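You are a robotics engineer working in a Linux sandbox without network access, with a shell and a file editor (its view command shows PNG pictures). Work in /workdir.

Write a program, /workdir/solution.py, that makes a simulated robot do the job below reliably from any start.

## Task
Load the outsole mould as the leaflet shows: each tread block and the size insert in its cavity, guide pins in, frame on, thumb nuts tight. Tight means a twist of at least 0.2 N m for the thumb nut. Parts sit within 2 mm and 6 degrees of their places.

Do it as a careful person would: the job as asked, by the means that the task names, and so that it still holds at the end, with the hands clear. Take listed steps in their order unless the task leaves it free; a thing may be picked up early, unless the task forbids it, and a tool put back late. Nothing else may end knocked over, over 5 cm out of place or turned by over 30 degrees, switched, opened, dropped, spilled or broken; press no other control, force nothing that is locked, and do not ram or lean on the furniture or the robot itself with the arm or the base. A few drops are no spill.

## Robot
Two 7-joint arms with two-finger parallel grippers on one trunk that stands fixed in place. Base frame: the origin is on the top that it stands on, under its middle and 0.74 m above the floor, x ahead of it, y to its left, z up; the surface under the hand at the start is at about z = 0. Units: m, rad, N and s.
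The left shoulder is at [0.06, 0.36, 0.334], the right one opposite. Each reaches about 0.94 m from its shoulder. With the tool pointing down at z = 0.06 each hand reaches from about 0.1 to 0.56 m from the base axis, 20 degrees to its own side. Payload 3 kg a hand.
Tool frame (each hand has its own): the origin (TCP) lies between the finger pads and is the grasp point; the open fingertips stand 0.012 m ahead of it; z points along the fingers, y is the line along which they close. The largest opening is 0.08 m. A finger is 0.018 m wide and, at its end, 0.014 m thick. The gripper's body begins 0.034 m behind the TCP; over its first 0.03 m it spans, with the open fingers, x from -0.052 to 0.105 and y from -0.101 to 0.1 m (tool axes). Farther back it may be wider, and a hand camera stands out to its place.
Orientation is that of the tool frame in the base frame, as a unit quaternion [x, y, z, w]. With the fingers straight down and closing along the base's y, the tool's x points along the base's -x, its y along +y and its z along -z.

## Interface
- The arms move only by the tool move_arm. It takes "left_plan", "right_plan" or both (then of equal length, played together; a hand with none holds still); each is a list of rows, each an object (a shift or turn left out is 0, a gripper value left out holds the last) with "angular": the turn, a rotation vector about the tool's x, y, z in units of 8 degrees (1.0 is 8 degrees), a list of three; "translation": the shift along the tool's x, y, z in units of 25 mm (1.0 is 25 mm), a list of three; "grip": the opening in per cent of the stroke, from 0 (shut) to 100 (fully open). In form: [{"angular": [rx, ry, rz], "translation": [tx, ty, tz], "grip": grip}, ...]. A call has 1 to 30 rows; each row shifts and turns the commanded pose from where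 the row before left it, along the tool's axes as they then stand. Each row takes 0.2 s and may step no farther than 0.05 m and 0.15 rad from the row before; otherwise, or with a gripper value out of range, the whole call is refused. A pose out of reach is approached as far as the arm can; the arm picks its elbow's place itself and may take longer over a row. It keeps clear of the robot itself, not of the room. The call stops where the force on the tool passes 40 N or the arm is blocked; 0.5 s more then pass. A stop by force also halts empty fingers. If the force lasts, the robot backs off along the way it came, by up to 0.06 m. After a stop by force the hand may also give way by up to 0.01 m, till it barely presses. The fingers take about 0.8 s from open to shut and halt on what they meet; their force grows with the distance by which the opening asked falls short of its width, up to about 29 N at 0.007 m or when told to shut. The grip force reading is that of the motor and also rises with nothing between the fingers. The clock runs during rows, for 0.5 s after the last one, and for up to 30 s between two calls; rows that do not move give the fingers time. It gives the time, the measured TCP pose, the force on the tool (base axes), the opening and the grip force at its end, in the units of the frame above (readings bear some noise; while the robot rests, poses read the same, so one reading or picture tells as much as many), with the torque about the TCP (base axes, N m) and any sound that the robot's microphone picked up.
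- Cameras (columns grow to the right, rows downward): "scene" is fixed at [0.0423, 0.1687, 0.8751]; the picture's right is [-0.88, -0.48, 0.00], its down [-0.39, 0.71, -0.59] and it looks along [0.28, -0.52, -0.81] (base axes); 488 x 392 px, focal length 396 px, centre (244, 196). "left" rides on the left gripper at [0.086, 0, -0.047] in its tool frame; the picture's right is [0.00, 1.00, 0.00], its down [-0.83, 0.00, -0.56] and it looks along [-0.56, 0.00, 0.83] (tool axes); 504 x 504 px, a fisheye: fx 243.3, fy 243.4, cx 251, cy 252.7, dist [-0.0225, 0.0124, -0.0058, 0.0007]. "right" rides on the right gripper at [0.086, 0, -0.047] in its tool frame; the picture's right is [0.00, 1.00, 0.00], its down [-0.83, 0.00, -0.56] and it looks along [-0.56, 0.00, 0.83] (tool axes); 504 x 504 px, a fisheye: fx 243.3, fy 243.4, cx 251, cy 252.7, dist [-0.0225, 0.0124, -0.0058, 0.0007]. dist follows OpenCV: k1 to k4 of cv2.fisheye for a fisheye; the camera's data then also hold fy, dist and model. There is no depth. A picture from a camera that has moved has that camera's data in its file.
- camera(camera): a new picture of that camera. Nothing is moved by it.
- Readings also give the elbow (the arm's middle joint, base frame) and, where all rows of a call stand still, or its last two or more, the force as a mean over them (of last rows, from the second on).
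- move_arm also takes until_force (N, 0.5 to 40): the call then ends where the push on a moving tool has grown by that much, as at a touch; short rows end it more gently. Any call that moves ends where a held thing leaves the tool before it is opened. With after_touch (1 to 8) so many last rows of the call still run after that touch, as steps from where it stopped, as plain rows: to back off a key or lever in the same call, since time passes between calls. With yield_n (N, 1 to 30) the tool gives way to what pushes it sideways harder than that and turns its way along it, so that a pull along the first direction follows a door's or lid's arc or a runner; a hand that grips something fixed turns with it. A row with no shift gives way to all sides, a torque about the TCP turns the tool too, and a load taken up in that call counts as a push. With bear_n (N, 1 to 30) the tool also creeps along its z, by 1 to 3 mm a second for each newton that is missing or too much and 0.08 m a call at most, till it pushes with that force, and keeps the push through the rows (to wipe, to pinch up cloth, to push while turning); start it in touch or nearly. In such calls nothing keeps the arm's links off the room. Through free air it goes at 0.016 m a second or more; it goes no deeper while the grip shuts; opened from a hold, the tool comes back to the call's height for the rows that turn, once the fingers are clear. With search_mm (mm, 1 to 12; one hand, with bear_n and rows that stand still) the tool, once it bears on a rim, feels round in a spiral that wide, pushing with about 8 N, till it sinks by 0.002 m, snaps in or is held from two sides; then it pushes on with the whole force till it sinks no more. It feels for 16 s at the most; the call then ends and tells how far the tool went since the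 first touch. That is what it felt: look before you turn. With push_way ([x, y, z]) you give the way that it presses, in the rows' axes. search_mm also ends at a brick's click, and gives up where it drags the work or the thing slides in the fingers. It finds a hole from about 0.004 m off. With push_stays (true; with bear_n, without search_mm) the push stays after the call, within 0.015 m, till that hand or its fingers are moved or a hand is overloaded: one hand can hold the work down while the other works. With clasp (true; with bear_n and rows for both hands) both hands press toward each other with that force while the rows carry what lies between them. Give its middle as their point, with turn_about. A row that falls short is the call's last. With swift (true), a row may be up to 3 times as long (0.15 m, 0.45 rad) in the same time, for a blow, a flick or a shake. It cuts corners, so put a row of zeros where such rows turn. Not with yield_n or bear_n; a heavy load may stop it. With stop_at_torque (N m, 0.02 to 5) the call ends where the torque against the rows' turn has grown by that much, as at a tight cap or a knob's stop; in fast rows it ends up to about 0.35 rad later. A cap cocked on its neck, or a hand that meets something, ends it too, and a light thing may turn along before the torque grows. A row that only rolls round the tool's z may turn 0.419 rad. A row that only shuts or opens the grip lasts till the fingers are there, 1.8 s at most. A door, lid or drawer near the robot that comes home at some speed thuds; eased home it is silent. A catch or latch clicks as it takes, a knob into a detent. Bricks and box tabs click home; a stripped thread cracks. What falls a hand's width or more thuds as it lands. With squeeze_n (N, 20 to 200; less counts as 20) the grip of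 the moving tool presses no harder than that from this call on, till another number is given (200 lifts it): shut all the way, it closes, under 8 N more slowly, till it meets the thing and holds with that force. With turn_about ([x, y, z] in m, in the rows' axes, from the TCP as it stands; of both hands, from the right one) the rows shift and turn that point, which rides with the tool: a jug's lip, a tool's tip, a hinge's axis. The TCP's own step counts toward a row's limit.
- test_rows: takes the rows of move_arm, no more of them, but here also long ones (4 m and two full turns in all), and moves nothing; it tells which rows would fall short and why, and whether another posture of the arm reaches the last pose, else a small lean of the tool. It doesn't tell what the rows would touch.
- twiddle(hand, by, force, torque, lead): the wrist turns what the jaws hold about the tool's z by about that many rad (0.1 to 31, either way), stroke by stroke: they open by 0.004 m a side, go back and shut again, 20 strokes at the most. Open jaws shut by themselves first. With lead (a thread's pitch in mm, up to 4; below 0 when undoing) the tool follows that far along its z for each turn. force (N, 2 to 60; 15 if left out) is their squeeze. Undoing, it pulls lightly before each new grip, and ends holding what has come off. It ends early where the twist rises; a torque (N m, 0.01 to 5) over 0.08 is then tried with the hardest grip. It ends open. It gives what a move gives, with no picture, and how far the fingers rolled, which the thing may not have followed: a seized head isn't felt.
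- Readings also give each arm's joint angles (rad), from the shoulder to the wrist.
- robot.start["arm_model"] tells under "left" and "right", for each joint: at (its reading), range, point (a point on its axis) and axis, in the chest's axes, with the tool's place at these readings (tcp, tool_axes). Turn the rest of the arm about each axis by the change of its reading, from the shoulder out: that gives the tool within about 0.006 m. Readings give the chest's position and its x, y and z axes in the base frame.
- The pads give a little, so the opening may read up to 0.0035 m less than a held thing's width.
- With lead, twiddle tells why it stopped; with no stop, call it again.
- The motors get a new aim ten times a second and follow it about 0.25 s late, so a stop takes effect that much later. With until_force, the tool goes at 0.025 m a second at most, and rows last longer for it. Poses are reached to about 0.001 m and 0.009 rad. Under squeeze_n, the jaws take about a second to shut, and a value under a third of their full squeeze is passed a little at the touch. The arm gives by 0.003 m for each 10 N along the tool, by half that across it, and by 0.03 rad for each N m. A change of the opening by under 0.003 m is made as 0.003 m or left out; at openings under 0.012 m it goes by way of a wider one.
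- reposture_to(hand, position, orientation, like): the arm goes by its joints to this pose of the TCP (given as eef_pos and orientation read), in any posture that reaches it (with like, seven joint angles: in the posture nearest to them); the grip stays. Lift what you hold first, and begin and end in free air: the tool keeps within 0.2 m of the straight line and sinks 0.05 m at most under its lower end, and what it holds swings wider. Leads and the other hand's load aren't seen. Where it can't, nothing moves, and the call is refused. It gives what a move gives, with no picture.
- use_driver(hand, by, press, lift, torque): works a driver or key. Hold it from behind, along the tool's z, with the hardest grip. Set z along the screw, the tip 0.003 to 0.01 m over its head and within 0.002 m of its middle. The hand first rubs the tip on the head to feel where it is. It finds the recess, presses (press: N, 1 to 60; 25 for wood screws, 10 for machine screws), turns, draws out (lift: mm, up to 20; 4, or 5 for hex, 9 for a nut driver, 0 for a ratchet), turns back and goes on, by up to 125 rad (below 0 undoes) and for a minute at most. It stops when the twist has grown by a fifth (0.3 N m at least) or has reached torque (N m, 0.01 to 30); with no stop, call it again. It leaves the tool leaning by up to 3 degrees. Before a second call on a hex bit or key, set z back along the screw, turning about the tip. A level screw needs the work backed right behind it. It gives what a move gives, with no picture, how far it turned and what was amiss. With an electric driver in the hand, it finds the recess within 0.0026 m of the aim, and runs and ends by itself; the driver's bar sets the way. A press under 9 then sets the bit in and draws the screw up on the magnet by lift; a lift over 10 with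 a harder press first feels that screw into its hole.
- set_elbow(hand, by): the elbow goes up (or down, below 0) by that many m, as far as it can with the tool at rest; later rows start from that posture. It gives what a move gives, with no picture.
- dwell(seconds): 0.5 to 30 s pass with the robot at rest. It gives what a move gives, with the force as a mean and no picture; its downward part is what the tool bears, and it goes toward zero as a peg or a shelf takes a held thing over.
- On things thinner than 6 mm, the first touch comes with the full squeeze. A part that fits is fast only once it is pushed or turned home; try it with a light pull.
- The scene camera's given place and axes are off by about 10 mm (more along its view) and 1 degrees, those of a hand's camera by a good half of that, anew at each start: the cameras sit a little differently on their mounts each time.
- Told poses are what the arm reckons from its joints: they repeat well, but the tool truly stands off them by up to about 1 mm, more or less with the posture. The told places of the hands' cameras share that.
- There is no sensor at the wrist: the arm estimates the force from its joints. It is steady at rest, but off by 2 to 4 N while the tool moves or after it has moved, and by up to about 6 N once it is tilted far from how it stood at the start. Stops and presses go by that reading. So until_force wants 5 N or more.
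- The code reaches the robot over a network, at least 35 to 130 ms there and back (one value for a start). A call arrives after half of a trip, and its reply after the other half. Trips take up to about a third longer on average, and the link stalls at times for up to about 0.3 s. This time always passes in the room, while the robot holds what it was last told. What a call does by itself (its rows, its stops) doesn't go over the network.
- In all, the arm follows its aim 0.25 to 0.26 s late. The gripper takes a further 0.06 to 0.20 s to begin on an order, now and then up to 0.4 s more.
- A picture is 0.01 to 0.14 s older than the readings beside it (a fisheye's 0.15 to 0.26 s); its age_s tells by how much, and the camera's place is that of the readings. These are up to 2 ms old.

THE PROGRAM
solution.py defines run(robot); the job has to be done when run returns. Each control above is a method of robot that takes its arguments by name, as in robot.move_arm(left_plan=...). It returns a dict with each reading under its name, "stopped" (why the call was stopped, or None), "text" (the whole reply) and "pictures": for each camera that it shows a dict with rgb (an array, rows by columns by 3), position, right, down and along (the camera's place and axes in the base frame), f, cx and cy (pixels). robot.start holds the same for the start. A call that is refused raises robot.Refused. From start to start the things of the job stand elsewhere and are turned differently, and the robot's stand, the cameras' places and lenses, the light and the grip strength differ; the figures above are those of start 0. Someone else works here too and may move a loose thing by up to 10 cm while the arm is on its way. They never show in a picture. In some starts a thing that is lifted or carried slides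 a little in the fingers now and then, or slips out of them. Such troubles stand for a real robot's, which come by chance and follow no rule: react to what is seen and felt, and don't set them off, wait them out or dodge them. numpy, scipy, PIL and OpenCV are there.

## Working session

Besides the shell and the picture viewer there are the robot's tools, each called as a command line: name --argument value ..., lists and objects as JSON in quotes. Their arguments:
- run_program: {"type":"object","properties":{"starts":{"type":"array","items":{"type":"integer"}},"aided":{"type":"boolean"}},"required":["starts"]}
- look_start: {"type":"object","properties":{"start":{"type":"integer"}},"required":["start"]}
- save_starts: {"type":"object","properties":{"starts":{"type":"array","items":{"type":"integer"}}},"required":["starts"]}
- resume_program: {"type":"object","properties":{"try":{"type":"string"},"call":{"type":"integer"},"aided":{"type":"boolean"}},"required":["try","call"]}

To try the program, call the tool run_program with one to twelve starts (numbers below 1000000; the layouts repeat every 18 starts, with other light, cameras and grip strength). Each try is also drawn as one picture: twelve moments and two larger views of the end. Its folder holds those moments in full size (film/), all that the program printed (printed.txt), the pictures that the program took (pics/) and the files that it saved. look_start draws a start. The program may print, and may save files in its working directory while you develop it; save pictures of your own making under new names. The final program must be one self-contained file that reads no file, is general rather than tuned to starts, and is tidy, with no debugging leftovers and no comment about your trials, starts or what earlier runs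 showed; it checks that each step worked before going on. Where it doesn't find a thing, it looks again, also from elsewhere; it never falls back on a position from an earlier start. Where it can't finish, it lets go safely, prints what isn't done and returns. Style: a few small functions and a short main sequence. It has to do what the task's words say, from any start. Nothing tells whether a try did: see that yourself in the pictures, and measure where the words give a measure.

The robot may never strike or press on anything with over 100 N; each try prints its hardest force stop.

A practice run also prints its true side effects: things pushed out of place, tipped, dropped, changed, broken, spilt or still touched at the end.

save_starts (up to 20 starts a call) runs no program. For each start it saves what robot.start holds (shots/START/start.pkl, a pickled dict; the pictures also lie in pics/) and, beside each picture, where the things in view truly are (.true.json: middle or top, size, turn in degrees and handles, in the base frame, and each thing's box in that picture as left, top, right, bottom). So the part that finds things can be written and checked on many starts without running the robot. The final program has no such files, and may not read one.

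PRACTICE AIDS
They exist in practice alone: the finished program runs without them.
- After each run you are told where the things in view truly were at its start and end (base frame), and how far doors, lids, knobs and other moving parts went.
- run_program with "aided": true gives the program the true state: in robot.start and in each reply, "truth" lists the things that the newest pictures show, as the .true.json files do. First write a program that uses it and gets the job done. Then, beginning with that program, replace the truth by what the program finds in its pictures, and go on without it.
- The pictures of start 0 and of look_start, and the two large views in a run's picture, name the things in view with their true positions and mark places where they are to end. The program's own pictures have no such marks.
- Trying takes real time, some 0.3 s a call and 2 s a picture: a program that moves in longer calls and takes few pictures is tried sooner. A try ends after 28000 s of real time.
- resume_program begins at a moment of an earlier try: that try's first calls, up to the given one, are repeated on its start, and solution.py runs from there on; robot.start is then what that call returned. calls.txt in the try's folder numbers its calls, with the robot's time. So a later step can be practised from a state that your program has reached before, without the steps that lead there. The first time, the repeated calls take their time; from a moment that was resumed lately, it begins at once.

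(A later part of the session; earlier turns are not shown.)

```bash
cd /workdir && cat src/h_moves.py src/i_frame.py src/z_main.py
```

```text
# ---------------------------------------------------------------- picking up and setting down

PITCH, THREAD, TIGHT, GIVE = 1.3 * MM, 8 * MM, 0.45, 0.05 * MM


def confirm(cell, part, at, view):
    """The exact pose of a part that a close view should show at a pose; notes it if it lies otherwise."""
    middle = apply(at, part.solid.centre)
    view = view.behind(cell.pieces(part), middle, 0.04)
    stand = cell.stand_under(part, middle)
    if stand is not None and upright(at):
        share, T, seen = in_stand(part, stand, view)
        T = pose(at[:3, :3], T[:3, 3])
    else:
        _, T, _ = trace(part, [at], [view], lattice(1, 5, 5, 0) * MM, 1)[0]
        share, T, seen = settle(part, T, [view], (3, 3, 0.5, 0.5, 0.5, 0 if part.round and upright(at) else 3))
    flat = slant(at) < 3 and not part.round
    if flat:
        rival = recognise(cell.kin(part.colour), middle + (10 * MM - part.solid.centre[2]) * Z, view)
        share, T, seen = rival if rival[0] > share + 0.08 else (share, T, seen)
    print(f'   confirm {seen.name} {share:.2f}', fmt(inv(at) @ T), truth_of(part, T))  #DBG
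    part.lose()
    there = seen is part and share > 0.35 and np.all(np.less(apart(at, T), (0.0045 + 0.003 * (stand is not None), 6)))
    if there or flat and upright(T) and share > 0.7:
        assign(cell, seen, T)
    if not there:
        raise Trouble("it is not where it was seen")
    return T


def grasp(part, arm, hold, at):
    """Lower the open fingers round a part at a pose and shut them on it."""
    T, final = at @ hold.tool, hold.outcome or hold
    part.lose()
    arm.move(shift(z=LIFT) @ T, rest=2, gap=hold.width + SPREAD)
    width = arm.grip(0) if arm.feel(T, step=0.004) < 2.5 * MM else 0
    print(f'   grip {width * 1000:.1f} of {final.width * 1000:.1f}', fmt(inv(T) @ arm.tool))  #DBG
    if not max(0.5 * final.width, 4 * MM) < width < final.width + 4 * MM:
        arm.grip(hold.width + SPREAD)
        arm.shun(T)
        raise Trouble("it is not between the fingers")
    held = inv(arm.tool) @ T @ inv(final.tool)
    held[1, 3] = inv(final.tool)[1, 3]
    arm.load = Load(part, final, held)


def take(cell, part, arm, hold, begin):
    """Go to a part, look at it once more and grip it."""
    cell.use(arm)
    arm.approach(begin.posture)
    if arm.gap < hold.width + SPREAD - 2 * MM:
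        arm.grip(hold.width + SPREAD)
    at = confirm(cell, part, begin.at, arm.look())
    if cell.clearance(at @ hold.tool, hold.width + SPREAD, part) < -0.5 * MM:
        raise Trouble("the fingers have no room there")
    grasp(part, arm, hold, at)


def set_aside(cell, arm, end):
    """Set the held part down on the table."""
    part, hold, held = arm.load
    arm.approach(end.posture)
    T = end.at @ inv(held)
    arm.move(shift(z=LIFT) @ T, shift(z=0.01) @ T)
    arm.feel(T, beyond=1 * MM)
    arm.grip(hold.width + SPREAD)
    part.pose = level(end.at)
    if slant(end.at) > TOPPLE:
        part.lose(apply(end.at, part.solid.centre))


def line_up(cell, arm, end):
    """Bring the hand above a place; gives that place as the arm reckons it, by a look at the mould or frame."""
    arm.approach(end.posture)
    view = arm.look()
    solid, T = (FRAME, cell.frame.pose) if cell.frame.done else (MOULD, cell.mould)
    things = [(other.solid, other.pose) for other in cell.parts if (other.done or other.turned) and other is not cell.frame]
    things += [(arm.load.part.solid, view.tool @ arm.load.pose)] if arm.load else []
    view.screens += [piece for other, at in things for piece in other.placed(at)]
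    seen, share = fit(solid, T, [view], (1.5, 1.5, 1, 0.2, 0.2, 0.5), (3, 2, 1.5))
    print(f'   mould {share:.2f}', fmt(inv(T) @ seen))  #DBG
    return seen @ inv(T) @ end.at if share > 0.4 else end.at


def probes(arm, goal):
    """The tool's poses that put its load at a goal: as it was gripped, then as if it had slid between the pads."""
    T = goal @ inv(arm.load.pose)
    return [shift(*slide * MM * np.cross(T[:3, 1], Z)) @ T for slide in (0, 2.5, -2.5, 5, -5)]


def height_over(arm, T, point):
    """Press the shut fingertips, turned as at T, on a point; gives how far above it they meet something."""
    T = touching(T, point)
    above = max(arm.aim[2, 3] - T[2, 3], 0.009)
    arm.move(shift(z=T[2, 3] + above - arm.aim[2, 3]) @ arm.aim, shift(z=above) @ T, step=0.02, rest=1)
    arm.grip(0)
    return arm.feel(T, beyond=3 * MM, step=0.0015)


def seated(part, arm, goal, tool):
    """Feel whether the top of a part stands as high as it does in its place."""
    height = height_over(arm, tool, apply(goal, part.top * Z))
    print(f'   height {height * 1000:.1f} tilt {slant(tool @ DOWN):.0f}', arm.reading('force'), truth_of(part, goal))  #DBG
    return abs(height) < 2 * MM


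def fell_home(cell, part):
    """Feel whether a part that was lost above its place has dropped into it."""
    goal = cell.mould @ part.place
    if part.pose is None and part.last is not None and np.linalg.norm((part.last - goal[:3, 3])[:2]) < 0.03:
        for _, arm, hold, end in finishes(cell, part)[:1]:
            cell.use(arm)
            arm.approach(end.posture)
            if seated(part, arm, end.at, end.at @ hold.tool):
                part.pose, part.done = end.at, True


def insert(cell, arm, end):
    """Set the held part into its place in the mould; takes it up again if it does not sit."""
    part, hold, _ = arm.load
    goal, depth = line_up(cell, arm, end), PLATE_TOP - part.place[2, 3]
    tries = probes(arm, goal)
    arm.move(shift(z=LIFT) @ tries[0])
    for T in tries:
        arm.move(shift(z=depth + 7 * MM) @ T, step=0.02)
        height = arm.feel(T, beyond=2 * MM)
        print(f'   down {height * 1000:.1f}', fmt(inv(goal) @ arm.tool @ arm.load.pose), arm.reading('force'), truth_of(part, goal))  #DBG
        if height < 0.4 * depth:
            break
        arm.move(shift(z=depth + 7 * MM) @ T)
    else:
        raise Trouble("it does not go in")
    arm.grip(hold.width + SPREAD)
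    part.lose(apply(goal, part.solid.centre))
    if not seated(part, arm, goal, T):
        arm.move(shift(z=0.01) @ arm.aim)
        grasp(part, arm, hold, shift(z=max(height, 0)) @ T @ inv(hold.tool))
        raise Trouble("it does not sit in its place")
    part.pose, part.done = end.at, True


def stroke(arm, goal, tool, start, stop, height, by=15, **options):
    """Turn the tool round a stud from one angle to another (degrees, clockwise)."""
    angles = np.linspace(start, stop, int(np.ceil(abs(stop - start) / by)) + 1)
    return arm.move(*(shift(z=height) @ goal @ turn(Z, -angle) @ tool for angle in angles[1:]), **options)


def start_thread(cell, arm, end):
    """Set the held nut on its stud and turn it till it resists a light pull."""
    nut, hold, _ = arm.load
    goal = line_up(cell, arm, end)
    tries = probes(arm, goal)
    arm.move(shift(z=LIFT) @ tries[0])
    for T in tries:
        arm.move(shift(z=THREAD + 6 * MM) @ T, step=0.02)
        arm.feel(shift(z=THREAD) @ T, beyond=1.5 * MM)
        print('   down', fmt(inv(goal) @ arm.tool @ arm.load.pose), arm.reading('force'), truth_of(arm.load.part, goal))  #DBG
        stroke(arm, goal, inv(goal) @ T, 0, end.sweep, THREAD - 1.5 * MM)
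        low = arm.tool[2, 3]
        arm.move(shift(z=5.5 * MM) @ arm.aim, step=0.002)
        print('   pull', round((arm.tool[2, 3] - low) * 1000, 1), arm.reading('force'), truth_of(arm.load.part, goal))  #DBG
        if arm.tool[2, 3] - low < 2.5 * MM:
            nut.pose, nut.turned = end.at, end.sweep
            arm.move(shift(z=-4.5 * MM) @ arm.aim)
            arm.grip(hold.width + SPREAD)
            stroke(arm, goal, hold.tool, end.sweep, 0, LIFT)
            return
        stroke(arm, goal, inv(goal) @ T, end.sweep, 0, THREAD + 6 * MM)
    raise Trouble("it does not take the thread")


def creep(arm, goal, tool, sweep):
    """Turn a nut bit by bit till the wrist meets the torque or the fingers ride over its knurls: angle, whether so."""
    gap = arm.gap
    for angle in range(15, sweep + 1, 15):
        stopped = stroke(arm, goal, tool, angle - 15, angle, 0, by=5, stop_at_torque=TIGHT)
        print('   creep', angle, stopped, round((arm.gap - gap) * 1000, 1), fmt(inv(goal @ turn(Z, -angle) @ tool) @ arm.tool), arm.reading('force'), arm.reading('ft_torque')[2])  #DBG
        if stopped or abs(arm.gap - gap) > 0.7 * MM:
            return angle, True
    return angle, False


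def run_down(nut, arm, goal, hold, sweep):
    """Turn a nut stroke by stroke till it holds firm in three grips running; gives the last angle."""
    firm = 0
    while firm < 3:
        height = max(THREAD - 1.5 * MM - PITCH * nut.turned / 360, 0)
        arm.grip(0)
        if height > 0:
            angle = sweep
            stroke(arm, goal, hold.tool, 0, sweep, height)
            print('   stroke', round(arm.gap * 1000, 1), fmt(inv(shift(z=height) @ goal @ turn(Z, -angle) @ hold.tool) @ arm.tool), arm.reading('force'), arm.reading('ft_torque')[2])  #DBG
            goal = shift(*GIVE * arm.reading("force").clip(-12, 12) * (X + Y)) @ goal
        else:
            angle, holds_firm = creep(arm, goal, hold.tool, sweep)
            firm = (firm + 1) * holds_firm
        nut.turned += angle
        arm.grip(hold.width + SPREAD)
        if nut.turned > 12 * 360:
            nut.stuck = True
            raise Trouble("it does not come tight")
        if firm < 3:
            stroke(arm, goal, hold.tool, angle, 0, max(height - PITCH * sweep / 360, 0), rest=2)
    print('   tight after', nut.turned)  #DBG
    return angle


def tighten(cell, nut):
    """Turn a nut that is on its stud tight, and feel that it has come down on the frame."""
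    for _, arm, hold, end in finishes(cell, nut)[:1]:
        cell.use(arm)
        goal = line_up(cell, arm, end)
        arm.move(shift(z=LIFT) @ goal @ hold.tool, rest=2, gap=hold.width + SPREAD)
        arm.feel(shift(z=max(THREAD - 1.5 * MM - PITCH * nut.turned / 360, 0)) @ goal @ hold.tool, step=0.004)
        angle = run_down(nut, arm, goal, hold, end.sweep)
        nut.done = seated(nut, arm, goal, goal @ turn(Z, -angle) @ hold.tool)
    if not nut.done:
        raise Trouble("it is not down on the frame")


# ---------------------------------------------------------------- the frame, carried with both hands

END_RAILS = np.array([(-141.7, 0.1, 1.5), (141.5, 4.5, 1.5)]) * MM
RAIL_WIDTH, CARRY_HEIGHT, FRAME_DROPS = 27 * MM, 0.062, (3.5 * MM, 13.5 * MM)


def move_both(cell, targets, step=0.02, rest=0, **stops):
    """Move both tools straight to their targets, in step with each other."""
    count = max(len(rows_between(arm.aim, T, step)) for arm, T in zip(cell.arms, targets))
    plans = {f"{arm.name}_plan": rows_between(arm.aim, T, step, count) + [{}] * rest for arm, T in zip(cell.arms, targets)}
    for arm, T in zip(cell.arms, targets):
        arm.aim = T
    return cell.call("move_arm", **plans, **stops)


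def grip_both(cell, gap):
    for arm in cell.arms:
        arm.load = None
    cell.call("move_arm", **{f"{arm.name}_plan": [{"grip": 100 * gap / STROKE}] for arm in cell.arms})


def carry(cell, T, **options):
    """Move the held frame to a pose."""
    return move_both(cell, [T @ inv(arm.load.pose) for arm in cell.arms], **options)


def frame_way(start, goal):
    """The frame's poses from where it is lifted to above its place."""
    first, last = level(start, max(CARRY_HEIGHT, start[2, 3] + 0.02)), level(goal, CARRY_HEIGHT)
    six = as_six(inv(first) @ last)
    return [first @ nudge(six * share) for share in np.linspace(0, 1, 2 + int(max(abs(six[5]) / 0.2, np.linalg.norm(six[:3]) / 0.05)))]


def frame_plan(cell):
    """For each arm, the tool's pose on its end of the frame and its posture above that end."""
    start, goal = cell.frame.pose, cell.mould @ cell.frame.place
    way = [shift(z=0.07) @ start, start, *frame_way(start, goal), shift(z=0.01) @ goal]
    tools = [[(shift(*rail + 9 * MM * np.sin(np.radians(tilt)) * Z) @ hand_pose((0, 0, 0), yaw, tilt) @ shift(z=-0.012), tilt / 80)
              for yaw in (90, 270) for tilt in (0, 15, 27, 34, 42)] for rail in END_RAILS]
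    best = (np.inf,)
    for (tool, poor), (other, other_poor) in itertools.product(*tools):
        if poor + other_poor < best[0] and min(cell.clearance(start @ T, RAIL_WIDTH + SPREAD, cell.frame) for T in (tool, other)) > 0:
            cost, path = cell.arms[0].postures_for([T @ tool for T in way])
            if path is not None:
                other_cost, other_path = cell.arms[1].postures_for([T @ other for T in way], path)
                if other_path is not None:
                    best = cheapest(best, (cost + other_cost + poor + other_poor, (tool, other), (path[0], other_path[0])))
    print('   frame plan', best[0], [(round(heading(T)), round(slant(T @ DOWN))) for T in best[1]] if len(best) > 1 else None)  #DBG
    if len(best) == 1:
        raise Trouble("it is out of reach")
    return best[1:]


def take_frame(cell):
    """Grip the frame by both its ends; gives the pose from which it is taken."""
    frame, start = cell.frame, cell.frame.pose
    tools, postures = frame_plan(cell)
    cell.use(cell.arms[0])
    for arm, q in zip(cell.arms, postures):
        arm.approach(q)
    grip_both(cell, RAIL_WIDTH + SPREAD)
    fits = [fit(FRAME, start, [arm.look()], (3, 3, 0.5, 0.3, 0.3, 1)) for arm in cell.arms]
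    for T, share in fits:  #DBG
        print(f'   frame {share:.2f}', fmt(inv(start) @ T))  #DBG
    frame.lose()
    if any(share < 0.5 or apart(T, start)[0] > 0.006 for T, share in fits):
        raise Trouble("it is not where it was seen")
    grips = [T @ tool for (T, _), tool in zip(fits, tools)]
    move_both(cell, [shift(z=LIFT) @ T for T in grips])
    if all(arm.feel(T, step=0.004) < 2.5 * MM for arm, T in zip(cell.arms, grips)):
        grip_both(cell, 0)
    print('   gaps', [arm.gap for arm in cell.arms], [arm.reading('force') for arm in cell.arms])  #DBG
    if any(abs(arm.gap - RAIL_WIDTH) > 4 * MM for arm in cell.arms):
        grip_both(cell, RAIL_WIDTH + SPREAD)
        raise Trouble("it is not between the fingers")
    for arm, tool in zip(cell.arms, tools):
        arm.load = Load(frame, Hold(tool, RAIL_WIDTH, 0), inv(tool))
    return start


def load_frame(cell):
    """Carry the frame over the guide pins and let it down on them; puts it back if it does not go on."""
    frame, goal = cell.frame, cell.mould @ cell.frame.place
    start = take_frame(cell)
    way = frame_way(start, goal)
    for T in way + [shift(z=0.034) @ goal]:
        carry(cell, T)
    carry(cell, shift(z=FRAME_DROPS[1]) @ goal, step=0.0015, until_force=TOUCH)
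    heights = [(arm.tool @ arm.load.pose)[2, 3] - goal[2, 3] for arm in cell.arms]
    print('   down', np.multiply(heights, 1000), [fmt(inv(goal) @ arm.tool @ arm.load.pose) for arm in cell.arms], [arm.reading('force') for arm in cell.arms])  #DBG
    if max(heights) > FRAME_DROPS[1] + 6 * MM:
        for T in way[::-1] + [shift(z=8 * MM) @ start]:
            carry(cell, T)
        carry(cell, start, step=0.002, until_force=TOUCH)
        grip_both(cell, RAIL_WIDTH + SPREAD)
        frame.pose = start
        raise Trouble("it does not go over the pins")
    carry(cell, goal @ shift(*END_RAILS[1] * X + FRAME_DROPS[1] * Z) @ turn(Y, -2) @ shift(*-END_RAILS[1] * X),
          step=0.0015, until_force=TOUCH)
    tools = [goal @ arm.load.hold.tool for arm in cell.arms]
    for arm in cell.arms:
        arm.grip(RAIL_WIDTH + 6 * MM)
    frame.lose(goal[:3, 3])
    for _ in range(3):
        heights = [height_over(arm, T, apply(goal, rail * (X + Y) + frame.top * Z)) for arm, T, rail in zip(cell.arms, tools, END_RAILS)]
        print('   heights', np.multiply(heights, 1000), truth_of(frame, goal))  #DBG
        if max(np.abs(heights)) < 2 * MM:
            frame.pose, frame.done = goal, True
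            return
    raise Trouble("it does not lie flat on the mould")


# ---------------------------------------------------------------- the job

def move_on(cell, part, ways, cramped):
    """Move a part to its place if one of the ways can take it there, else to a free spot; tells whether it could."""
    direct = ways and upright(part.pose) and not cramped and direct_plan(cell, part, part.pose, ways, ways[0][0] + 2.5)
    plan = direct or relay_plan(cell, part, ways, cramped)
    if plan:
        arm, hold, begin, end = plan
        print('  ', 'direct' if direct else 'relay', part.name, arm.name, 'tilt', round(slant(begin.at @ hold.tool @ DOWN)), round(slant(end.at @ hold.tool @ DOWN)), 'slant', round(slant(begin.at)), round(slant(end.at)), 'width', round(hold.width * 1000), f'{hold.cost:.1f} {begin.cost:.1f} {end.cost:.1f}', end.sweep or '')  #DBG
        take(cell, part, arm, hold, begin)
        (set_aside if not direct else start_thread if part in cell.nuts else insert)(cell, arm, end)
    return bool(plan)


def neighbours(cell, part, point):
    """The other loose parts close to a point, nearest first."""
    loose = [(np.linalg.norm(other.middle - point), other) for other in cell.fillings + cell.nuts
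             if other is not part and other.pose is not None and not other.done]
    return [other for distance, other in sorted(loose, key=lambda near: near[0]) if distance < 0.1]


def advance(cell, part):
    """Make one move toward loading a part; loose parts that lie on the mould or in the way go first."""
    if part.turned:
        return tighten(cell, part)
    strays = [other for other in cell.parts if other not in (part, cell.frame) and not other.done and cell.on_mould(other)]
    part = strays[0] if strays else part
    if not strays and part in cell.fillings + cell.pins:
        fell_home(cell, part)
    find(cell, part)
    if part is cell.frame:
        return load_frame(cell)
    if part.done or strays and not cell.on_mould(part):
        return
    ways = () if strays else finishes(cell, part)
    crowded = part.middle if ways or strays else apply(cell.mould, part.place[:3, 3])
    movers = [(part, ways)] * bool(ways or strays) + [(other, ()) for other in neighbours(cell, part, crowded)]
    if not any(move_on(cell, *mover, cramped) for mover in movers for cramped in (False, True)):
        part.lose()
        raise Trouble("it is out of reach")


def let_go(cell, arm):
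    """Put down what a hand holds: on a free spot if it can get there, else on whatever is below it."""
    if arm.load and arm.load.part is not cell.frame:
        for end in itertools.islice(landings(cell, arm.load.part, arm, arm.load.hold, 3), 0, 30, 10):
            with contextlib.suppress(Trouble):
                if arm.load:
                    set_aside(cell, arm, end)
    if arm.load:
        part, _, held = arm.load
        with contextlib.suppress(Trouble):
            arm.feel(shift(z=-part.solid.lowest(arm.aim @ held)) @ arm.aim, step=0.005)
        part.lose(apply(arm.tool @ held, part.solid.centre))
    if arm.load or arm.gap > 3 * MM and arm.reading("grasp_force") > 8:
        arm.grip(arm.gap + SPREAD)


def load(cell, part):
    """Bring a part to its place, with fresh tries where something goes wrong."""
    for _ in range(30):
        mark(cell, part.name)  #DBG
        try:
            advance(cell, part)
        except Trouble as trouble:
            print(f"{part.name}: {trouble}")
            for arm in cell.arms:
                let_go(cell, arm)
        if part.done or part.stuck:
            break
    if not part.done:
        raise Trouble(f"the {part.name} could not be loaded")


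def stand_clear(cell):
    for arm in (cell.active, cell.active.other):
        with contextlib.suppress(Trouble):
            let_go(cell, arm)
            arm.travel(arm.rest)
            arm.grip(STROKE)


def carry_on(cell):  #DBG
    try:  #DBG
        for part in cell.parts:  #DBG
            if not part.done: load(cell, part)  #DBG
    except Trouble as trouble:  #DBG
        print(f"Stopped: {trouble}.")  #DBG
    stand_clear(cell)  #DBG
    print("Not done:", ", ".join(part.name for part in cell.parts if not part.done) or "nothing")  #DBG
def run(robot):
    cell = Cell(robot)
    try:
        find_mould(cell)
        for arm in cell.arms[::-1]:
            calibrate(cell, arm)
        survey(cell)
        for part in cell.parts:
            load(cell, part)
    except Trouble as trouble:
        print(f"Stopped: {trouble}.")
    mark(cell, 'end')  #DBG
    stand_clear(cell)
    print("Not done:", ", ".join(part.name for part in cell.parts if not part.done) or "nothing")
```

```bash
cd /workdir && cat src/a_geometry.py src/b_parts.py
```

```text
"""Load the outsole mould: size insert and tread blocks, guide pins, frame, thumb nuts."""
import contextlib
import copy
import functools
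import itertools
from typing import NamedTuple

import cv2
import numpy as np
from scipy.ndimage import binary_fill_holes, maximum_filter
from scipy.optimize import least_squares
from scipy.sparse.csgraph import dijkstra
from scipy.spatial.transform import Rotation

MM = 0.001
X, Y, Z = np.eye(3)


class Trouble(Exception):
    """A step did not work out."""


# ---------------------------------------------------------------- geometry

def dot(a, b):
    return np.einsum("...i,...i", a, b)


def unit(v):
    return v / np.sqrt(dot(v, v) + 1e-24)[..., None]


def spin(axis, angle):
    """The rotation matrices about a unit axis for angles in rad."""
    K = np.array([[0, -axis[2], axis[1]], [axis[2], 0, -axis[0]], [-axis[1], axis[0], 0]])
    return np.eye(3) + np.multiply.outer(np.sin(angle), K) + np.multiply.outer(1 - np.cos(angle), K @ K)


def pose(R=np.eye(3), p=(0, 0, 0)):
    T = np.zeros(np.shape(R)[:-2] + (4, 4))
    T[..., :3, :3], T[..., :3, 3], T[..., 3, 3] = R, p, 1
    return T


def shift(x=0.0, y=0.0, z=0.0):
    return pose(p=(x, y, z))


def turn(axis, degrees):
    return pose(spin(axis, np.radians(degrees)))


def nudge(six):
    """The pose for a shift and a rotation vector."""
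    return pose(Rotation.from_rotvec(six[3:]).as_matrix(), six[:3])


def as_six(T):
    return np.append(T[:3, 3], Rotation.from_matrix(T[:3, :3]).as_rotvec())


def inv(T):
    return np.linalg.inv(T)


def apply(T, points):
    return points @ T[:3, :3].T + T[:3, 3]


def rotated(R, v):
    return (R @ v[..., None])[..., 0]


def apart(A, B):
    """Distance (m) and angle (degrees) between two poses."""
    six = as_six(inv(A) @ B)
    return np.linalg.norm(six[:3]), np.degrees(np.linalg.norm(six[3:]))


def heading(T):
    return np.degrees(np.arctan2(T[1, 0], T[0, 0]))


def slant(T):
    return np.degrees(np.arccos(np.clip(T[2, 2], -1, 1)))


def upright(T):
    return slant(T) < 16


def circle(radius, centre=(0, 0), corners=24):
    a = np.linspace(0, 2 * np.pi, corners, endpoint=False)
    return np.column_stack([np.cos(a), np.sin(a)]) * radius + centre


def oblong(length, width, centre=(0, 0), bevel=0.0):
    x, y = length / 2, width / 2
    half = [(x, bevel - y), (x, y - bevel), (x - bevel, y), (bevel - x, y)] if bevel else [(x, -y), (x, y)]
    return np.vstack([half, np.negative(half)]) + centre


def side_normals(outline):
    side = unit(np.roll(outline, -1, 0) - outline)
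    return np.column_stack([side[:, 1], -side[:, 0]])


def inset(outline, by):
    after = side_normals(outline)
    before = np.roll(after, 1, 0)
    return outline - by * (before + after) / (1 + dot(before, after))[:, None]


def crosses(pieces, starts, ends):
    """Which of the segments pass through one of the convex pieces (outward normals and their offsets)."""
    hit = np.zeros(len(starts), bool)
    for normals, offsets in pieces:
        rate = (ends - starts) @ normals.T + 1e-12
        at = (offsets - starts @ normals.T) / rate
        hit |= np.where(rate < 0, at, 0).max(1).clip(0) < np.where(rate > 0, at, 1).min(1).clip(None, 1)
    return hit


def piece_gaps(pieces, balls):
    """For each convex piece, how far the balls (x, y, z, radius) keep from it at least."""
    return np.array([((balls[:, :3] @ normals.T - offsets).max(1) - balls[:, 3]).min() for normals, offsets in pieces])


def raised(outline, z):
    return np.pad(outline, ((0, 0), (0, 1)), constant_values=z)


def layers(outline, low, high, foot=(0, 0), crown=(0, 0)):
    """The rings of an upright convex piece, with chamfers (width, height) at its foot and crown."""
    profile = [(foot[0], low), (0, low + foot[1]), (0, high - crown[1]), (crown[0], high)]
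    return np.array([raised(inset(outline, by), z) for by, z in dict.fromkeys(profile)])


class Solid:
    """Convex pieces (stacks of rings) and rims (outline, height, facing), in mm, with points along their edges."""

    def __init__(self, stacks, rims=(), spacing=1.5):
        self.pieces, self.boxes, edges = [], [], []
        for rings in stacks:
            onward = np.roll(rings, -1, 1)
            sides = unit(np.cross((onward - rings)[:-1], np.diff(rings, axis=0)))
            faces = np.concatenate([[0 * rings[0] - Z], sides, [0 * rings[0] + Z]])
            edges += zip(*(a.reshape(-1, 3) for a in (rings, onward, faces[:-1], faces[1:])))
            edges += zip(*(a.reshape(-1, 3) for a in (rings[:-1], rings[1:], sides, np.roll(sides, 1, 1))))
            low, high = rings.min((0, 1)) * MM, rings.max((0, 1)) * MM
            self.pieces.append((np.vstack([*sides, Z, -Z]), np.append(dot(sides, rings[:-1]) * MM, [high[2], -low[2]])))
            self.boxes.append((shift(*(low + high) / 2), (high - low) / 2))
        for outline, z, facing in rims:
            ring = raised(outline, z)
            edges += [(a, b, facing * Z, facing * Z) for a, b in zip(ring, np.roll(ring, -1, 0))]
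        samples = []
        for a, b, face, other in edges:
            count = max(1, int(np.linalg.norm(b - a) / spacing) - 1)
            samples += [((a + (b - a) * (i + 1) / (count + 1)) * MM, unit(b - a), face, other) for i in range(count)]
        self.points, self.ways, self.face, self.other = np.array(samples).transpose(1, 0, 2)
        self.bend = dot(self.face, self.other)
        self.corners = np.vstack([rings.reshape(-1, 3) for rings in stacks]) * MM
        self.centre = (self.corners.min(0) + self.corners.max(0)) / 2

    def placed(self, T):
        """The convex pieces at a pose."""
        return [(normals @ T[:3, :3].T, offsets + normals @ T[:3, :3].T @ T[:3, 3]) for normals, offsets in self.pieces]

    def lowest(self, T):
        return apply(T, self.corners)[:, 2].min()

    def edges(self, eye):
        """Points on the edges that show from an eye point, and how plainly (outline 1, crease less)."""
        sight = unit(eye - self.points)
        front, back = dot(self.face, sight) > 0, dot(self.other, sight) > 0
        rim, crease = front & (self.bend > 0.9999), front & back & (self.bend < 0.75)
        keep = np.flatnonzero((front != back) | crease | rim)
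        points, sight = self.points[keep], sight[keep]
        hidden = crosses(self.pieces, points + sight * 0.4 * MM + 1e-5 * (self.face + self.other)[keep], points + sight)
        backed = crosses(self.pieces, points - sight * 0.4 * MM + 1e-5 * (self.face + self.other)[keep], points - sight)
        weight = np.where(rim[keep] | ~(backed | crease[keep]), 1.0, 0.2)
        return points[~hidden], self.ways[keep][~hidden], weight[~hidden]


# ---------------------------------------------------------------- the parts and the workplace
# The mould's frame lies on the table under its middle: x runs from heel to toe, y away from the robot.

CAVITIES = {  # in the leaflet's order: step, colour, outline (mm)
    "size insert": (2, "brass", [(-41.4, -20.4), (-18.6, -20.4), (-18.7, 8.2), (-24.9, 14.3), (-41.4, 14.4)]),
    "far heel block": (2, "orange", [(-93.3, -2.4), (-87.8, 33.3), (-107.5, 31.5), (-122.7, 19.1), (-128.0, 1.3)]),
    "far breast block": (2, "black", [(-90.2, -2.1), (-55.2, 4.3), (-48.0, 28.7), (-84.8, 33.3)]),
    "near heel block": (2, "black", [(-122.7, -20.1), (-107.5, -32.5), (-86.0, -34.3), (-93.3, -5.4), (-128.0, -1.7)]),
    "near breast block": (2, "grey", [(-82.8, -34.5), (-49.8, -33.5), (-55.3, 1.2), (-90.2, -5.2)]),
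    "far waist block": (3, "orange", [(-4.8, -3.1), (32.2, 7.0), (24.9, 40.0), (-10.3, 28.9)]),
    "far ball block": (3, "black", [(35.3, 7.1), (61.8, -2.0), (70.2, 46.5), (45.3, 46.5), (27.7, 40.9)]),
    "near waist block": (3, "black", [(-12.1, -37.8), (25.7, -45.2), (32.2, 3.9), (-4.7, -6.2)]),
    "near ball block": (3, "grey", [(28.7, -45.7), (45.0, -47.5), (67.4, -42.8), (61.7, -5.1), (35.3, 4.0)]),
    "far front block": (4, "grey", [(64.9, -2.1), (99.6, 4.2), (96.6, 39.8), (73.2, 46.1)]),
    "near front block": (4, "black", [(70.3, -41.9), (102.4, -30.0), (99.8, 1.2), (64.7, -5.3)]),
    "toe block": (4, "orange", [(105.3, -28.1), (120.8, -16.0), (128.4, 4.2), (122.7, 23.0), (99.8, 38.0)]),
}
PLATE_TOP = 20 * MM
PIN_HOLES, STUDS = [(-130, 51), (135, -50)], [(-5, 56), (-45, -56)]
PLATE = oblong(310, 140, bevel=4)
OPENING = np.array([
    (-131, 0.1), (-124.8, -21.5), (-108.2, -35), (-85.2, -36.4), (-47.5, -35.9), (-13.3, -40.1), (46.1, -49.7),
    (68.8, -45.1), (104.3, -32), (122.8, -17.7), (130.9, 4.5), (124.8, 24.7), (98.8, 41.7), (72.3, 48.9), (45.2, 49.1),
    (-12, 31), (-46.4, 31), (-86.2, 36), (-108.5, 33.9), (-124.8, 20.7)])
MOULD = Solid([layers(PLATE, 0, 20)], [(np.array(c[2]), 20, 1) for c in CAVITIES.values()]
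              + [(circle(5.4, hole, 16), 20, 1) for hole in PIN_HOLES], spacing=3)
FRAME = Solid([layers(oblong(310, 140, bevel=6), 0, 8)], [(OPENING, 8, 1)]
              + [(circle(radius, hole, 16), 8, 1) for radius, holes in ((5.65, PIN_HOLES), (5.05, STUDS)) for hole in holes],
              spacing=3)

FRAME_BULK = Solid([layers(np.array([b, a, (a[0], side), (b[0], side)]), 0, 8)
                    for a, b in zip(OPENING, np.roll(OPENING, -1, 0)) for side in [70 * np.sign(a[0] - b[0])]]
                   + [layers(oblong(25, 140, (x, 0)), 0, 8) for x in (-142.5, 142.5)], spacing=1000)
PIN_STANDS = [shift(-0.292, 0.2232, 0.004) @ turn(Z, 180), shift(0.292, 0.2232, 0.004)]
STAND = Solid([layers(oblong(110, 36, (-32, 0)), -4, 14)], spacing=3)
FITTINGS = Solid([layers(circle(4.5, stud, 8), 20, 37) for stud in STUDS]
                 + [layers(oblong(110, 36, (x, 223.2)), 0, 18) for x in (-260, 260)]
                 + [layers(oblong(13, 140, (x, 166)), 0, 12) for x in (-90, 90)],
                 [(circle(5.5, stand[:2, 3] / MM, 12), 18, 1) for stand in PIN_STANDS], spacing=3)
LEAFLET = Solid([np.array([raised(oblong(420, 193), 0), raised(oblong(420, 4, (0, 50)), 265)])], spacing=5)
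NEIGHBOURS = Solid([layers(np.array([(b, c), (b, d), (a, d), (a, c)]), -100, height) for a, b, c, d, height in (
    (408, 460, -12, 102, 163), (418, 450, -23, 113, 163), (398, 462, -182, -84, 26), (408, 452, -166, -103, 78), (470, 800, -150, 250, 140),
    (560, 1100, 240, 470, 270), (-440, -390, -72, 100, 42), (-434, -396, 60, 100, 74), (-470, -378, 135, 220, 50),
    (-800, -460, -100, 250, 110), (-1100, -520, 240, 470, 270), (-2000, 2000, 455, 1000, 2000))], spacing=1000)

DOWN = turn(Y, 180)
MAST = [(turn(Z, yaw), (0.047, 0.0195, 0.08)) for yaw in (0, 45, 90, 135)] + [
    (shift(-0.04, 0, 0.09), (0.105, 0.026, 0.012)), (shift(-0.008, 0, 0.1) @ turn(Y, -13) @ shift(z=0.45), (0.024, 0.02, 0.45))]
TABLE, CLUTTER = (shift(z=-0.5), (2, 2, 0.5)), (shift(z=-0.45), (2, 2, 0.5))
STROKE, SPREAD, LIFT, TOUCH = 0.08, 0.01, 0.025, 11
BODY_MARGIN, FINGER_MARGIN, MAST_MARGIN = 0.036, 0.008, 0.006
FINGERTIPS = raised(oblong(0.018, 0.028), 0.012)
GAMMA, DARK, FAINT, CHROMA, GLINT = 1.6, 0.02, 0.1, 2.0, 0.12


class Part:
    """A loose thing: its shape, its place in the mould and where it was last seen.

    To be put in its place it is gripped with the fingertips above the height `floor` (in mm, like the place)."""

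    def __init__(self, name, colour, solid, place, floor, bulk=None, round=False):
        self.name, self.colour, self.solid, self.bulk, self.round = name, colour, solid, bulk or solid, round
        self.place, self.floor = shift(*np.multiply(place, MM)), floor * MM
        self.core = max(solid.boxes, key=lambda box: box[1].prod())[0][:3, 3]
        self.top = solid.corners[:, 2].max()
        self.turnovers, self.sides = [np.eye(4)], [np.eye(4)]
        self.pose, self.last, self.turned, self.done, self.stuck = None, None, 0, False, False

    @property
    def middle(self):
        return self.last if self.pose is None else apply(self.pose, self.solid.centre)

    def lose(self, near=None):
        """Forget the part's pose but for a hint of where to look."""
        self.last = self.middle if near is None else near
        self.pose, self.done = None, False


def cavity_part(name, colour, outline):
    middle = np.mean(outline, 0)
    body, lug = inset(outline - middle, 0.4), oblong(16, 10, bevel=2)
    if colour == "brass":
        insert = Part(name, colour, Solid([layers(body, 0, 16, (1, 2))]), (*middle, 14), 8)
        insert.sides.append(shift(z=insert.top) @ DOWN)
        return insert
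    return Part(name, colour, Solid([layers(body, 0, 10, (2, 3.6)), layers(lug, 10, 20)]), (*middle, 14), 11.5)


def guide_pin(name, hole):
    solid = Solid([layers(circle(5, corners=16), 0, 45, (1.5, 3.5), (1.5, 3.5))])
    pin = Part(name, "steel", solid, (*hole, 3.5), 24, round=True)
    pin.core = 35 * MM * Z
    pin.turnovers.append(shift(z=pin.top) @ DOWN)
    return pin


def thumb_nut(name, stud):
    bore = circle(4.3, corners=12)
    solid = Solid([layers(circle(8), 0, 7), layers(circle(13.1), 7, 18)], [(bore, 18, 1), (bore, 0, -1)])
    return Part(name, "brass", solid, (*stud, 28), 7, round=True)


LOOKOUTS = [(-0.3, 0.26), (-0.26, -0.06), (0, -0.12), (0, 0.13), (0.25, -0.06), (0.3, 0.26)]
```

```bash
cd /workdir && cat src/d_arms.py
```

```text
# ---------------------------------------------------------------- arms

def beads(a, b, radius, count):
    return [np.append(p, radius) for p in np.linspace(a, b, count)]


HAND_BALLS = np.array(
    beads([-0.01, -0.091, -0.045], [-0.01, 0.091, -0.045], 0.011, 13)
    + beads([0.01, -0.091, -0.045], [0.01, 0.091, -0.045], 0.011, 13)
    + beads([0, -0.08, -0.065], [0, 0.08, -0.065], 0.023, 7) + beads([0, -0.08, -0.092], [0, 0.08, -0.092], 0.023, 7)
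    + [[-0.041, y, z, 0.013] for y in (-0.009, 0.009) for z in (-0.055, -0.078)]
    + [[0.092, 0, -0.06, 0.024], [0.055, 0, -0.085, 0.012], [0, 0, -0.125, 0.045], [0, 0, -0.16, 0.046]])


def finger_balls(gap):
    tips = [[x, s * (gap / 2 + y), z, 0.004] for s in (-1, 1) for x in (-0.005, 0.005) for y in (0.004, 0.01)
            for z in (0.008, 0)]
    return np.array(tips + [[0, s * (gap / 2 + 0.014), -0.02, 0.012] for s in (-1, 1)])


def hand_balls(T, gap):
    balls = np.vstack([finger_balls(gap), HAND_BALLS])
    return np.column_stack([apply(T, balls[:, :3]), balls[:, 3]])


def hand_screen(gap):
    """The hand's body and fingers as they block its camera's sight."""
    fingers = [layers(oblong(21, width, (0, s * (gap / MM / 2 + width / 2 - 0.5))), low, high) for s in (-1, 1)
               for width, low, high in ((17, -12, 13), (30, -40, -6))]
    return Solid(fingers + [layers(oblong(50, 210), -120, -31)], spacing=1000)


def solve_turn(axis, v, a, value, branch):
    """The turn of v about an axis that makes its product with a equal a value, and whether there is one."""
    along = dot(v, axis) * dot(a, axis)
    cos, sin = dot(a, v) - along, dot(a, np.cross(axis, v))
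    ratio = (value - along) / np.hypot(cos, sin)
    return np.arctan2(sin, cos) + branch * np.arccos(ratio.clip(-1, 1)), abs(ratio) <= 1


def angle_about(axis, v, w):
    return np.arctan2(dot(axis, np.cross(v, w)), dot(v, w) - dot(v, axis) * dot(w, axis))


class Chain:
    """An arm's kinematics and its bulk as balls."""

    def __init__(self, model, chest):
        self.at = np.array(model["at"])
        self.low, self.high = np.array(model["range"]).T
        self.least = np.maximum(self.low, [-9, -9, -2.0, 0.57, -1.65, 0.02, -9])
        self.most = np.minimum(self.high, [9, 9, 2.0, 9, 1.65, 9, 9])
        self.point = apply(chest, np.array(model["point"]))
        self.axis = unit(np.array(model["axis"]) @ chest[:3, :3].T)
        self.tool = chest @ pose(Rotation.from_matrix(np.transpose(model["tool_axes"])).as_matrix(), model["tcp"])
        self.foot = self.point[0] * [1, 1, 0]
        self.side = np.sign(self.foot[1])
        links = self.link_balls()
        self.balls = np.vstack(links)
        self.link = np.concatenate([[i] * len(balls) for i, balls in enumerate(links)])

    def link_balls(self):
        foot, (shoulder, bend, elbow, wrist) = self.foot, self.point[[1, 2, 3, 5]]
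        a2, a4, a6 = -self.side * self.axis[[1, 3, 5]]
        upper, fore = unit(bend - shoulder), self.axis[4] * np.sign(self.axis[4] @ (wrist - elbow))
        neck, top = apply(self.tool, np.array([[0, 0, -0.207], [0, 0, -0.247]]))
        return [[[*foot + 0.03 * Z, 0.078], [*foot + 0.09 * Z, 0.066], [*foot + 0.03 * Z - 0.08 * X, 0.085]],
                beads(foot + 0.15 * Z, foot + 0.21 * Z, 0.058, 2)
                + beads(shoulder - 0.04 * a2 - 0.06 * Z, shoulder - 0.072 * a2, 0.058, 2),
                beads(shoulder + 0.072 * a2, shoulder + 0.04 * a2 + 0.06 * upper, 0.058, 2)
                + beads(shoulder, shoulder + 0.19 * upper, 0.058, 4),
                beads(shoulder + 0.25 * upper, elbow + 0.055 * a4, 0.058, 2),
                beads(elbow - 0.055 * a4, wrist - 0.31 * fore, 0.058, 2),
                beads(wrist - 0.26 * fore, wrist - 0.21 * fore, 0.056, 2) + [[*wrist + 0.07 * a6, 0.055]]
                + beads(wrist - 0.15 * fore + 0.05 * a6, wrist - 0.06 * fore + 0.08 * a6, 0.04, 3),
                beads(wrist, neck, 0.05, 3) + [[*top, 0.045]],
                np.column_stack([apply(self.tool, HAND_BALLS[:, :3]), HAND_BALLS[:, 3]])]

    def joint(self, i, by):
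        R = spin(self.axis[i], by)
        return pose(R, self.point[i] - R @ self.point[i])

    def frames(self, q):
        q = np.atleast_2d(q)
        T = [np.tile(np.eye(4), (len(q), 1, 1))]
        for i in range(7):
            T.append(T[-1] @ self.joint(i, q[:, i] - self.at[i]))
        return np.stack(T, 1)

    def forward(self, q):
        return self.frames(q)[:, 7] @ self.tool

    def centres(self, q):
        T = self.frames(q)[:, self.link]
        return rotated(T[..., :3, :3], self.balls[:, :3]) + T[..., :3, 3]

    def postures(self, T, count=110):
        """Joint angles that put the tool at T, with the elbow and the wrist bent the usual way."""
        last, shoulder_branch = np.tile(np.linspace(self.low[6], self.high[6], count), 2), np.repeat([-1, 1], count)
        a, (shoulder, elbow, wrist) = self.axis, self.point[[1, 3, 5]]
        d = np.zeros((7, len(last)))
        d[6] = last - self.at[6]
        G = T @ inv(self.tool) @ self.joint(6, -d[6])
        R, upper, fore = G[:, :3, :3], shoulder - elbow, wrist - elbow
        v = rotated(R.transpose(0, 2, 1), shoulder - R @ wrist - G[:, :3, 3])
        d[3], spans = solve_turn(a[3], fore, upper, (upper @ upper + fore @ fore - dot(v, v)) / 2, -1)
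        w = spin(a[3], -d[3]) @ upper - fore
        d[5], bends = solve_turn(a[5], v, a[4], w @ a[4], -self.side)
        d[4] = angle_about(a[4], rotated(spin(a[5], d[5]), v), w)
        R = R @ (spin(a[3], d[3]) @ spin(a[4], d[4]) @ spin(a[5], d[5])).transpose(0, 2, 1)
        d[1], _ = solve_turn(a[1], a[2], a[0], R @ a[2] @ a[0], shoulder_branch)
        d[0] = angle_about(a[0], spin(a[1], d[1]) @ a[2], R @ a[2])
        d[2] = angle_about(a[2], a[1], (spin(a[0], d[0]) @ spin(a[1], d[1])).transpose(0, 2, 1) @ R @ a[1])
        q = self.low + (d.T + self.at - self.low) % (2 * np.pi)
        return q[spans & bends & (self.spare(q) > 0.03)]

    def spare(self, q):
        return np.minimum(q - self.least, self.most - q).min(-1)

    def strain(self, q):
        """How awkward postures are."""
        return 0.15 * (q[:, 2] ** 2 + q[:, 4] ** 2) + 0.03 / self.spare(q) + 0.1 / (q[:, 3] - 0.5)


def ball_gap(centres, radii, others, other_radii):
    squares = dot(centres, centres)[:, :, None] + dot(others, others)[:, None] - 2 * centres @ others.transpose(0, 2, 1)
    return (np.sqrt(abs(squares)) - radii[:, None] - other_radii).min((1, 2))


def box_gap(centres, radii, boxes):
    """The least distance of each set of balls from the boxes (pose, half sizes)."""
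    back, half = inv(np.array([T for T, _ in boxes])), np.array([h for _, h in boxes])
    x, y, z = (abs(centres @ back[:, i, :3].T + back[:, i, 3]) - half[:, i] for i in range(3))
    outside = np.sqrt(np.maximum(x, 0) ** 2 + np.maximum(y, 0) ** 2 + np.maximum(z, 0) ** 2)
    return (np.where(outside > 0, outside, np.maximum(np.maximum(x, y), z)) - radii[:, None]).min((1, 2))


def rows_between(start, end, step, least=1):
    """Rows that take the tool straight from one pose to another."""
    six = as_six(inv(start) @ end)
    roll = abs(six[:5]).max() < 1e-9
    six[:5] *= not roll
    count = int(np.ceil(max(np.linalg.norm(six[:3]) / step, np.linalg.norm(six[3:]) / (0.3 if roll else 0.14), least)))
    return [{"angular": (six[3:] / count / np.radians(8)).tolist(),
             "translation": (six[:3] / count @ nudge(six * i / count)[:3, :3] / 0.025).tolist()} for i in range(count)]


class Load(NamedTuple):
    """What a hand holds: the part, the way it was meant to be held and its pose in the tool's frame."""
    part: Part
    hold: tuple
    pose: np.ndarray


class Arm:
    """One arm with its gripper and camera.

    `aim` is the commanded pose, `hover` the pose from which it went down, `shunned` poses at which it failed."""

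    def __init__(self, cell, name):
        start = cell.robot.start
        self.cell, self.name = cell, name
        self.chain = Chain(start["arm_model"][name], pose(np.transpose(start["chest axes"]), start["chest position"]))
        self.aim = self.tool
        self.mount = np.eye(4)
        self.lens = inv(self.chain.tool) @ View(start["pictures"][name]).told
        self.load, self.hover, self.shunned, self.known = None, None, [], {}
        q = self.chain.postures(pose(p=self.chain.foot) @ turn(Z, self.chain.side * 35) @ shift(0.36, 0, 0.36) @ DOWN)
        self.rest = q[self.chain.strain(q).argmin()]

    def reading(self, key):
        return np.array(self.cell.readings[f"{self.name}_{key}"])

    @property
    def tool(self):
        return pose(Rotation.from_quat(self.reading("orientation")).as_matrix(), self.reading("eef_pos"))

    @property
    def joints(self):
        return self.reading("joint angles")

    @property
    def gap(self):
        return float(self.reading("finger_gap"))

    @property
    def other(self):
        return next(arm for arm in self.cell.arms if arm is not self)

    def shun(self, T):
        self.shunned.append(T)
        self.known.clear()

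    def look(self):
        picture = self.cell.robot.camera(camera=self.name)["pictures"][self.name]
        view = View(picture, self.mount)
        view.tool = view.told @ inv(self.lens)
        view.screens = hand_screen(self.gap).placed(view.tool)
        return view

    def look_from(self, q):
        """Take a picture from a posture; the view tells how to take it again."""
        self.cell.use(self)
        self.travel(q)
        view = self.look()
        view.n = REC.n  #DBG
        view.again = functools.partial(self.look_from, q)
        return view

    def move(self, *targets, step=0.04, rest=0, gap=None, **stops):
        """Go straight through the poses; tells whether one of the stops asked for ended the move."""
        rows = [row for a, b in zip((self.aim, *targets), targets) for row in rows_between(a, b, step)] + [{}] * rest
        if gap is not None:
            rows[0]["grip"] = 100 * min(gap / STROKE, 1)
        self.aim = targets[-1]
        return any(self.cell.call("move_arm", **{f"{self.name}_plan": rows[i:i + 30]}, **stops) for i in range(0, len(rows), 30))

    def feel(self, T, beyond=0.0, step=0.002):
        """Go down gently to a pose, or that much beyond it; gives how far above the pose the tool halts."""
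        if self.move(shift(z=-beyond) @ T, step=step, until_force=TOUCH):
            self.aim = shift(z=self.tool[2, 3] - T[2, 3]) @ T
        return self.tool[2, 3] - T[2, 3]

    def grip(self, gap):
        """Open or shut the fingers, anew if a jolt halts them; gives their gap."""
        self.load, plan = None, {f"{self.name}_plan": [{"grip": 100 * min(gap / STROKE, 1)}]}
        try:
            self.cell.call("move_arm", **plan)
        except Trouble:
            self.cell.call("move_arm", **plan)
        return self.gap

    def withdraw(self):
        """Leave the things on the table by the way that the tool came."""
        if self.hover is not None and np.linalg.norm(self.hover[:3, 3] - self.aim[:3, 3]) > 0.005:
            up = shift(z=min(LIFT, self.hover[2, 3] - self.aim[2, 3])) @ self.aim
            self.move(up, pose(self.aim[:3, :3], self.hover[:3, 3]))
        self.hover = None

    def body_gap(self, q, beside):
        """How far postures keep from the robot's own body and from the other arm in the posture `beside`."""
        chain, twin = self.chain, self.other.chain
        centres, radii = chain.centres(q), chain.balls[:, 3]
        near, far, big = chain.link <= 2, chain.link >= 5, radii > 0.02
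        own = ball_gap(centres[:, far], radii[far], centres[:, near], radii[near])
        both = ball_gap(centres[:, big], radii[big], twin.centres(beside)[:, big], radii[big])
        mast = box_gap(centres[:, ~near], radii[~near] + 0.015 * (chain.link[~near] < 7), MAST)
        return np.minimum(np.minimum(own, both - 0.005) - BODY_MARGIN, mast - MAST_MARGIN)

    def room_gap(self, q, boxes):
        outer = self.chain.link >= 3
        return box_gap(self.chain.centres(q)[:, outer], self.chain.balls[outer, 3], boxes)

    def choices(self, T, beside):
        """The postures that put the tool at T clear of everything, and their costs."""
        key = T.round(6).tobytes() + beside.tobytes()
            q = self.chain.postures(T)
            q = q[::1 + len(q) // 16]
            gap = np.minimum(self.body_gap(q, beside), self.room_gap(q, self.cell.boxes()) - 0.003) if len(q) else np.zeros(0)
            failures = sum(np.all(np.less(apart(T, failed), (0.012, 12))) for failed in self.shunned)
            self.known[key] = q[gap > 0], self.chain.strain(q[gap > 0]) + 0.004 / (gap[gap > 0] + 0.002) + 2 * failures

    def postures_for(self, poses, beside=None):
        """The cost of the best way to reach the poses in turn and its joint angles at each of them."""
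        paths, cost = [], 0
        for T, other in zip(poses, itertools.repeat(self.other.rest) if beside is None else beside):
            q, here = self.choices(T, other)
            if not len(q):
                return np.inf, None
            if paths:
                jump = abs(paths[-1][:, None] - q).max(-1)
                nearest = jump.argmin(1)
                here, q = np.where(jump.min(1) < 0.6, here[nearest] + jump.min(1), np.inf), q[nearest]
            paths.append(q)
            cost = cost + here
            if not np.isfinite(cost).any():
                return np.inf, None
        best = np.argmin(cost + 0.03 * abs(paths[0] - self.joints).sum(1))
        return cost[best] / len(poses), np.array(paths)[:, best]

    def posture_for(self, poses):
        cost, path = self.postures_for(poses)
        return cost, None if path is None else path[0]

    def leeway(self, q, boxes):
        """For each posture the gaps to the robot, from the arm to the room, and from fingers and load to the room."""
        small, T = finger_balls(self.gap), self.chain.forward(q)
        if self.load:
            small = np.vstack([small, np.pad(apply(self.load.pose, self.load.part.solid.corners[::3]), ((0, 0), (0, 1)))])
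        centres = rotated(T[:, None, :3, :3], small[:, :3]) + T[:, None, :3, 3]
        return np.column_stack([self.body_gap(q, self.other.joints), self.room_gap(q, boxes),
                                box_gap(centres, small[:, 3], boxes)])

    def passable(self, a, b, boxes):
        q = np.linspace(a, b, int(abs(b - a).max() / 0.04) + 3)
        tcp = self.chain.forward(q)[:, :3, 3]
        stray = np.linalg.norm(tcp - np.linspace(tcp[0], tcp[-1], len(q)), axis=1).max()
        if stray > 0.17 or tcp[:, 2].min() < min(tcp[0, 2], tcp[-1, 2]) - 0.035:
            return False
        gaps = self.leeway(q, boxes)
        share = np.linspace(0, 1, len(q))[:, None]
        run = 0.04 * abs(b - a).max()
        wanted = np.minimum(np.minimum(gaps[0] + run * share, gaps[-1] + run * (1 - share)) - 0.003, [0.0, 0.025, 0.012])
        return bool((gaps >= wanted).all())

    def route(self, goal, attempt):
        """Postures to pass through on the way to a goal posture, or None; later attempts stray farther."""
        start, boxes = self.joints, self.cell.boxes() + [CLUTTER]
        if not attempt and self.passable(start, goal, boxes):
            return [goal]
        rng, nodes = self.cell.rng, [self.rest]
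        for share, rise, out in itertools.product((0, 0.3, 0.5, 0.7, 1), (0.07, 0.14, 0.24), (0, 0.1)):
            between = start + share * (goal - start)
            T = self.chain.forward(between)[0]
            q = self.chain.postures(shift(*rise * Z + out * unit(T[:3, 3] * [1, 1, 0] - self.chain.foot)) @ T)
            nodes += list(q[np.argsort(abs(q - between).sum(1))[:1]])
        nodes = np.array(nodes)
        scattered = nodes[rng.integers(len(nodes), size=120)] + rng.normal(0, 0.3 + 0.07 * attempt, (120, 7))
        nodes = np.vstack([nodes, scattered]) if attempt < 2 else scattered
        nodes = nodes[(self.chain.spare(nodes) > 0.06) & (self.leeway(nodes, boxes) > [0.01, 0.035, 0.025]).all(1)]
        nodes = np.vstack([start, goal, nodes])
        length = np.linalg.norm((nodes[:, None] - nodes) * [1, 1, 0.8, 0.8, 0.5, 0.5, 0.3], axis=-1) + 0.6
        length[0, 1] = np.inf
        checked = set()
        while len(checked) < 400:
            before = dijkstra(length, indices=0, return_predecessors=True)[1]
            if before[1] < 0:
                break
            way = [1]
            while way[0]:
                way.insert(0, before[way[0]])
            for i, j in zip(way, way[1:]):
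                if (i, j) not in checked and not self.passable(nodes[i], nodes[j], boxes):
                    length[i, j] = np.inf
                checked.add((i, j))
            if np.isfinite(length[way[:-1], way[1:]]).all():
                return list(nodes[way[1:]])
        return None

    def travel(self, goal):
        """Go by the joints to a posture, clear of everything known."""
        self.withdraw()
        for attempt in range(8):
            way = [] if abs(self.joints - goal).max() < 0.02 else self.route(goal, attempt)
            if way is not None and all(self.swing(q) for q in way):
                return
        self.shun(self.chain.forward(goal)[0])
        raise Trouble(f"the {self.name} arm finds no way")

    def approach(self, goal):
        """Travel to a posture from which the tool is to go down."""
        self.travel(goal)
        self.hover = self.aim

    def swing(self, q):
        T = self.chain.forward(q)[0]
        try:
            self.cell.call("reposture_to", hand=self.name, position=T[:3, 3].tolist(), like=q.tolist(),
                           orientation=Rotation.from_matrix(T[:3, :3]).as_quat().tolist())
        except self.cell.robot.Refused:
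            return False
        arrived = apart(self.tool, T)[0] < 0.004
        self.aim = T if arrived else self.tool
        return arrived
```

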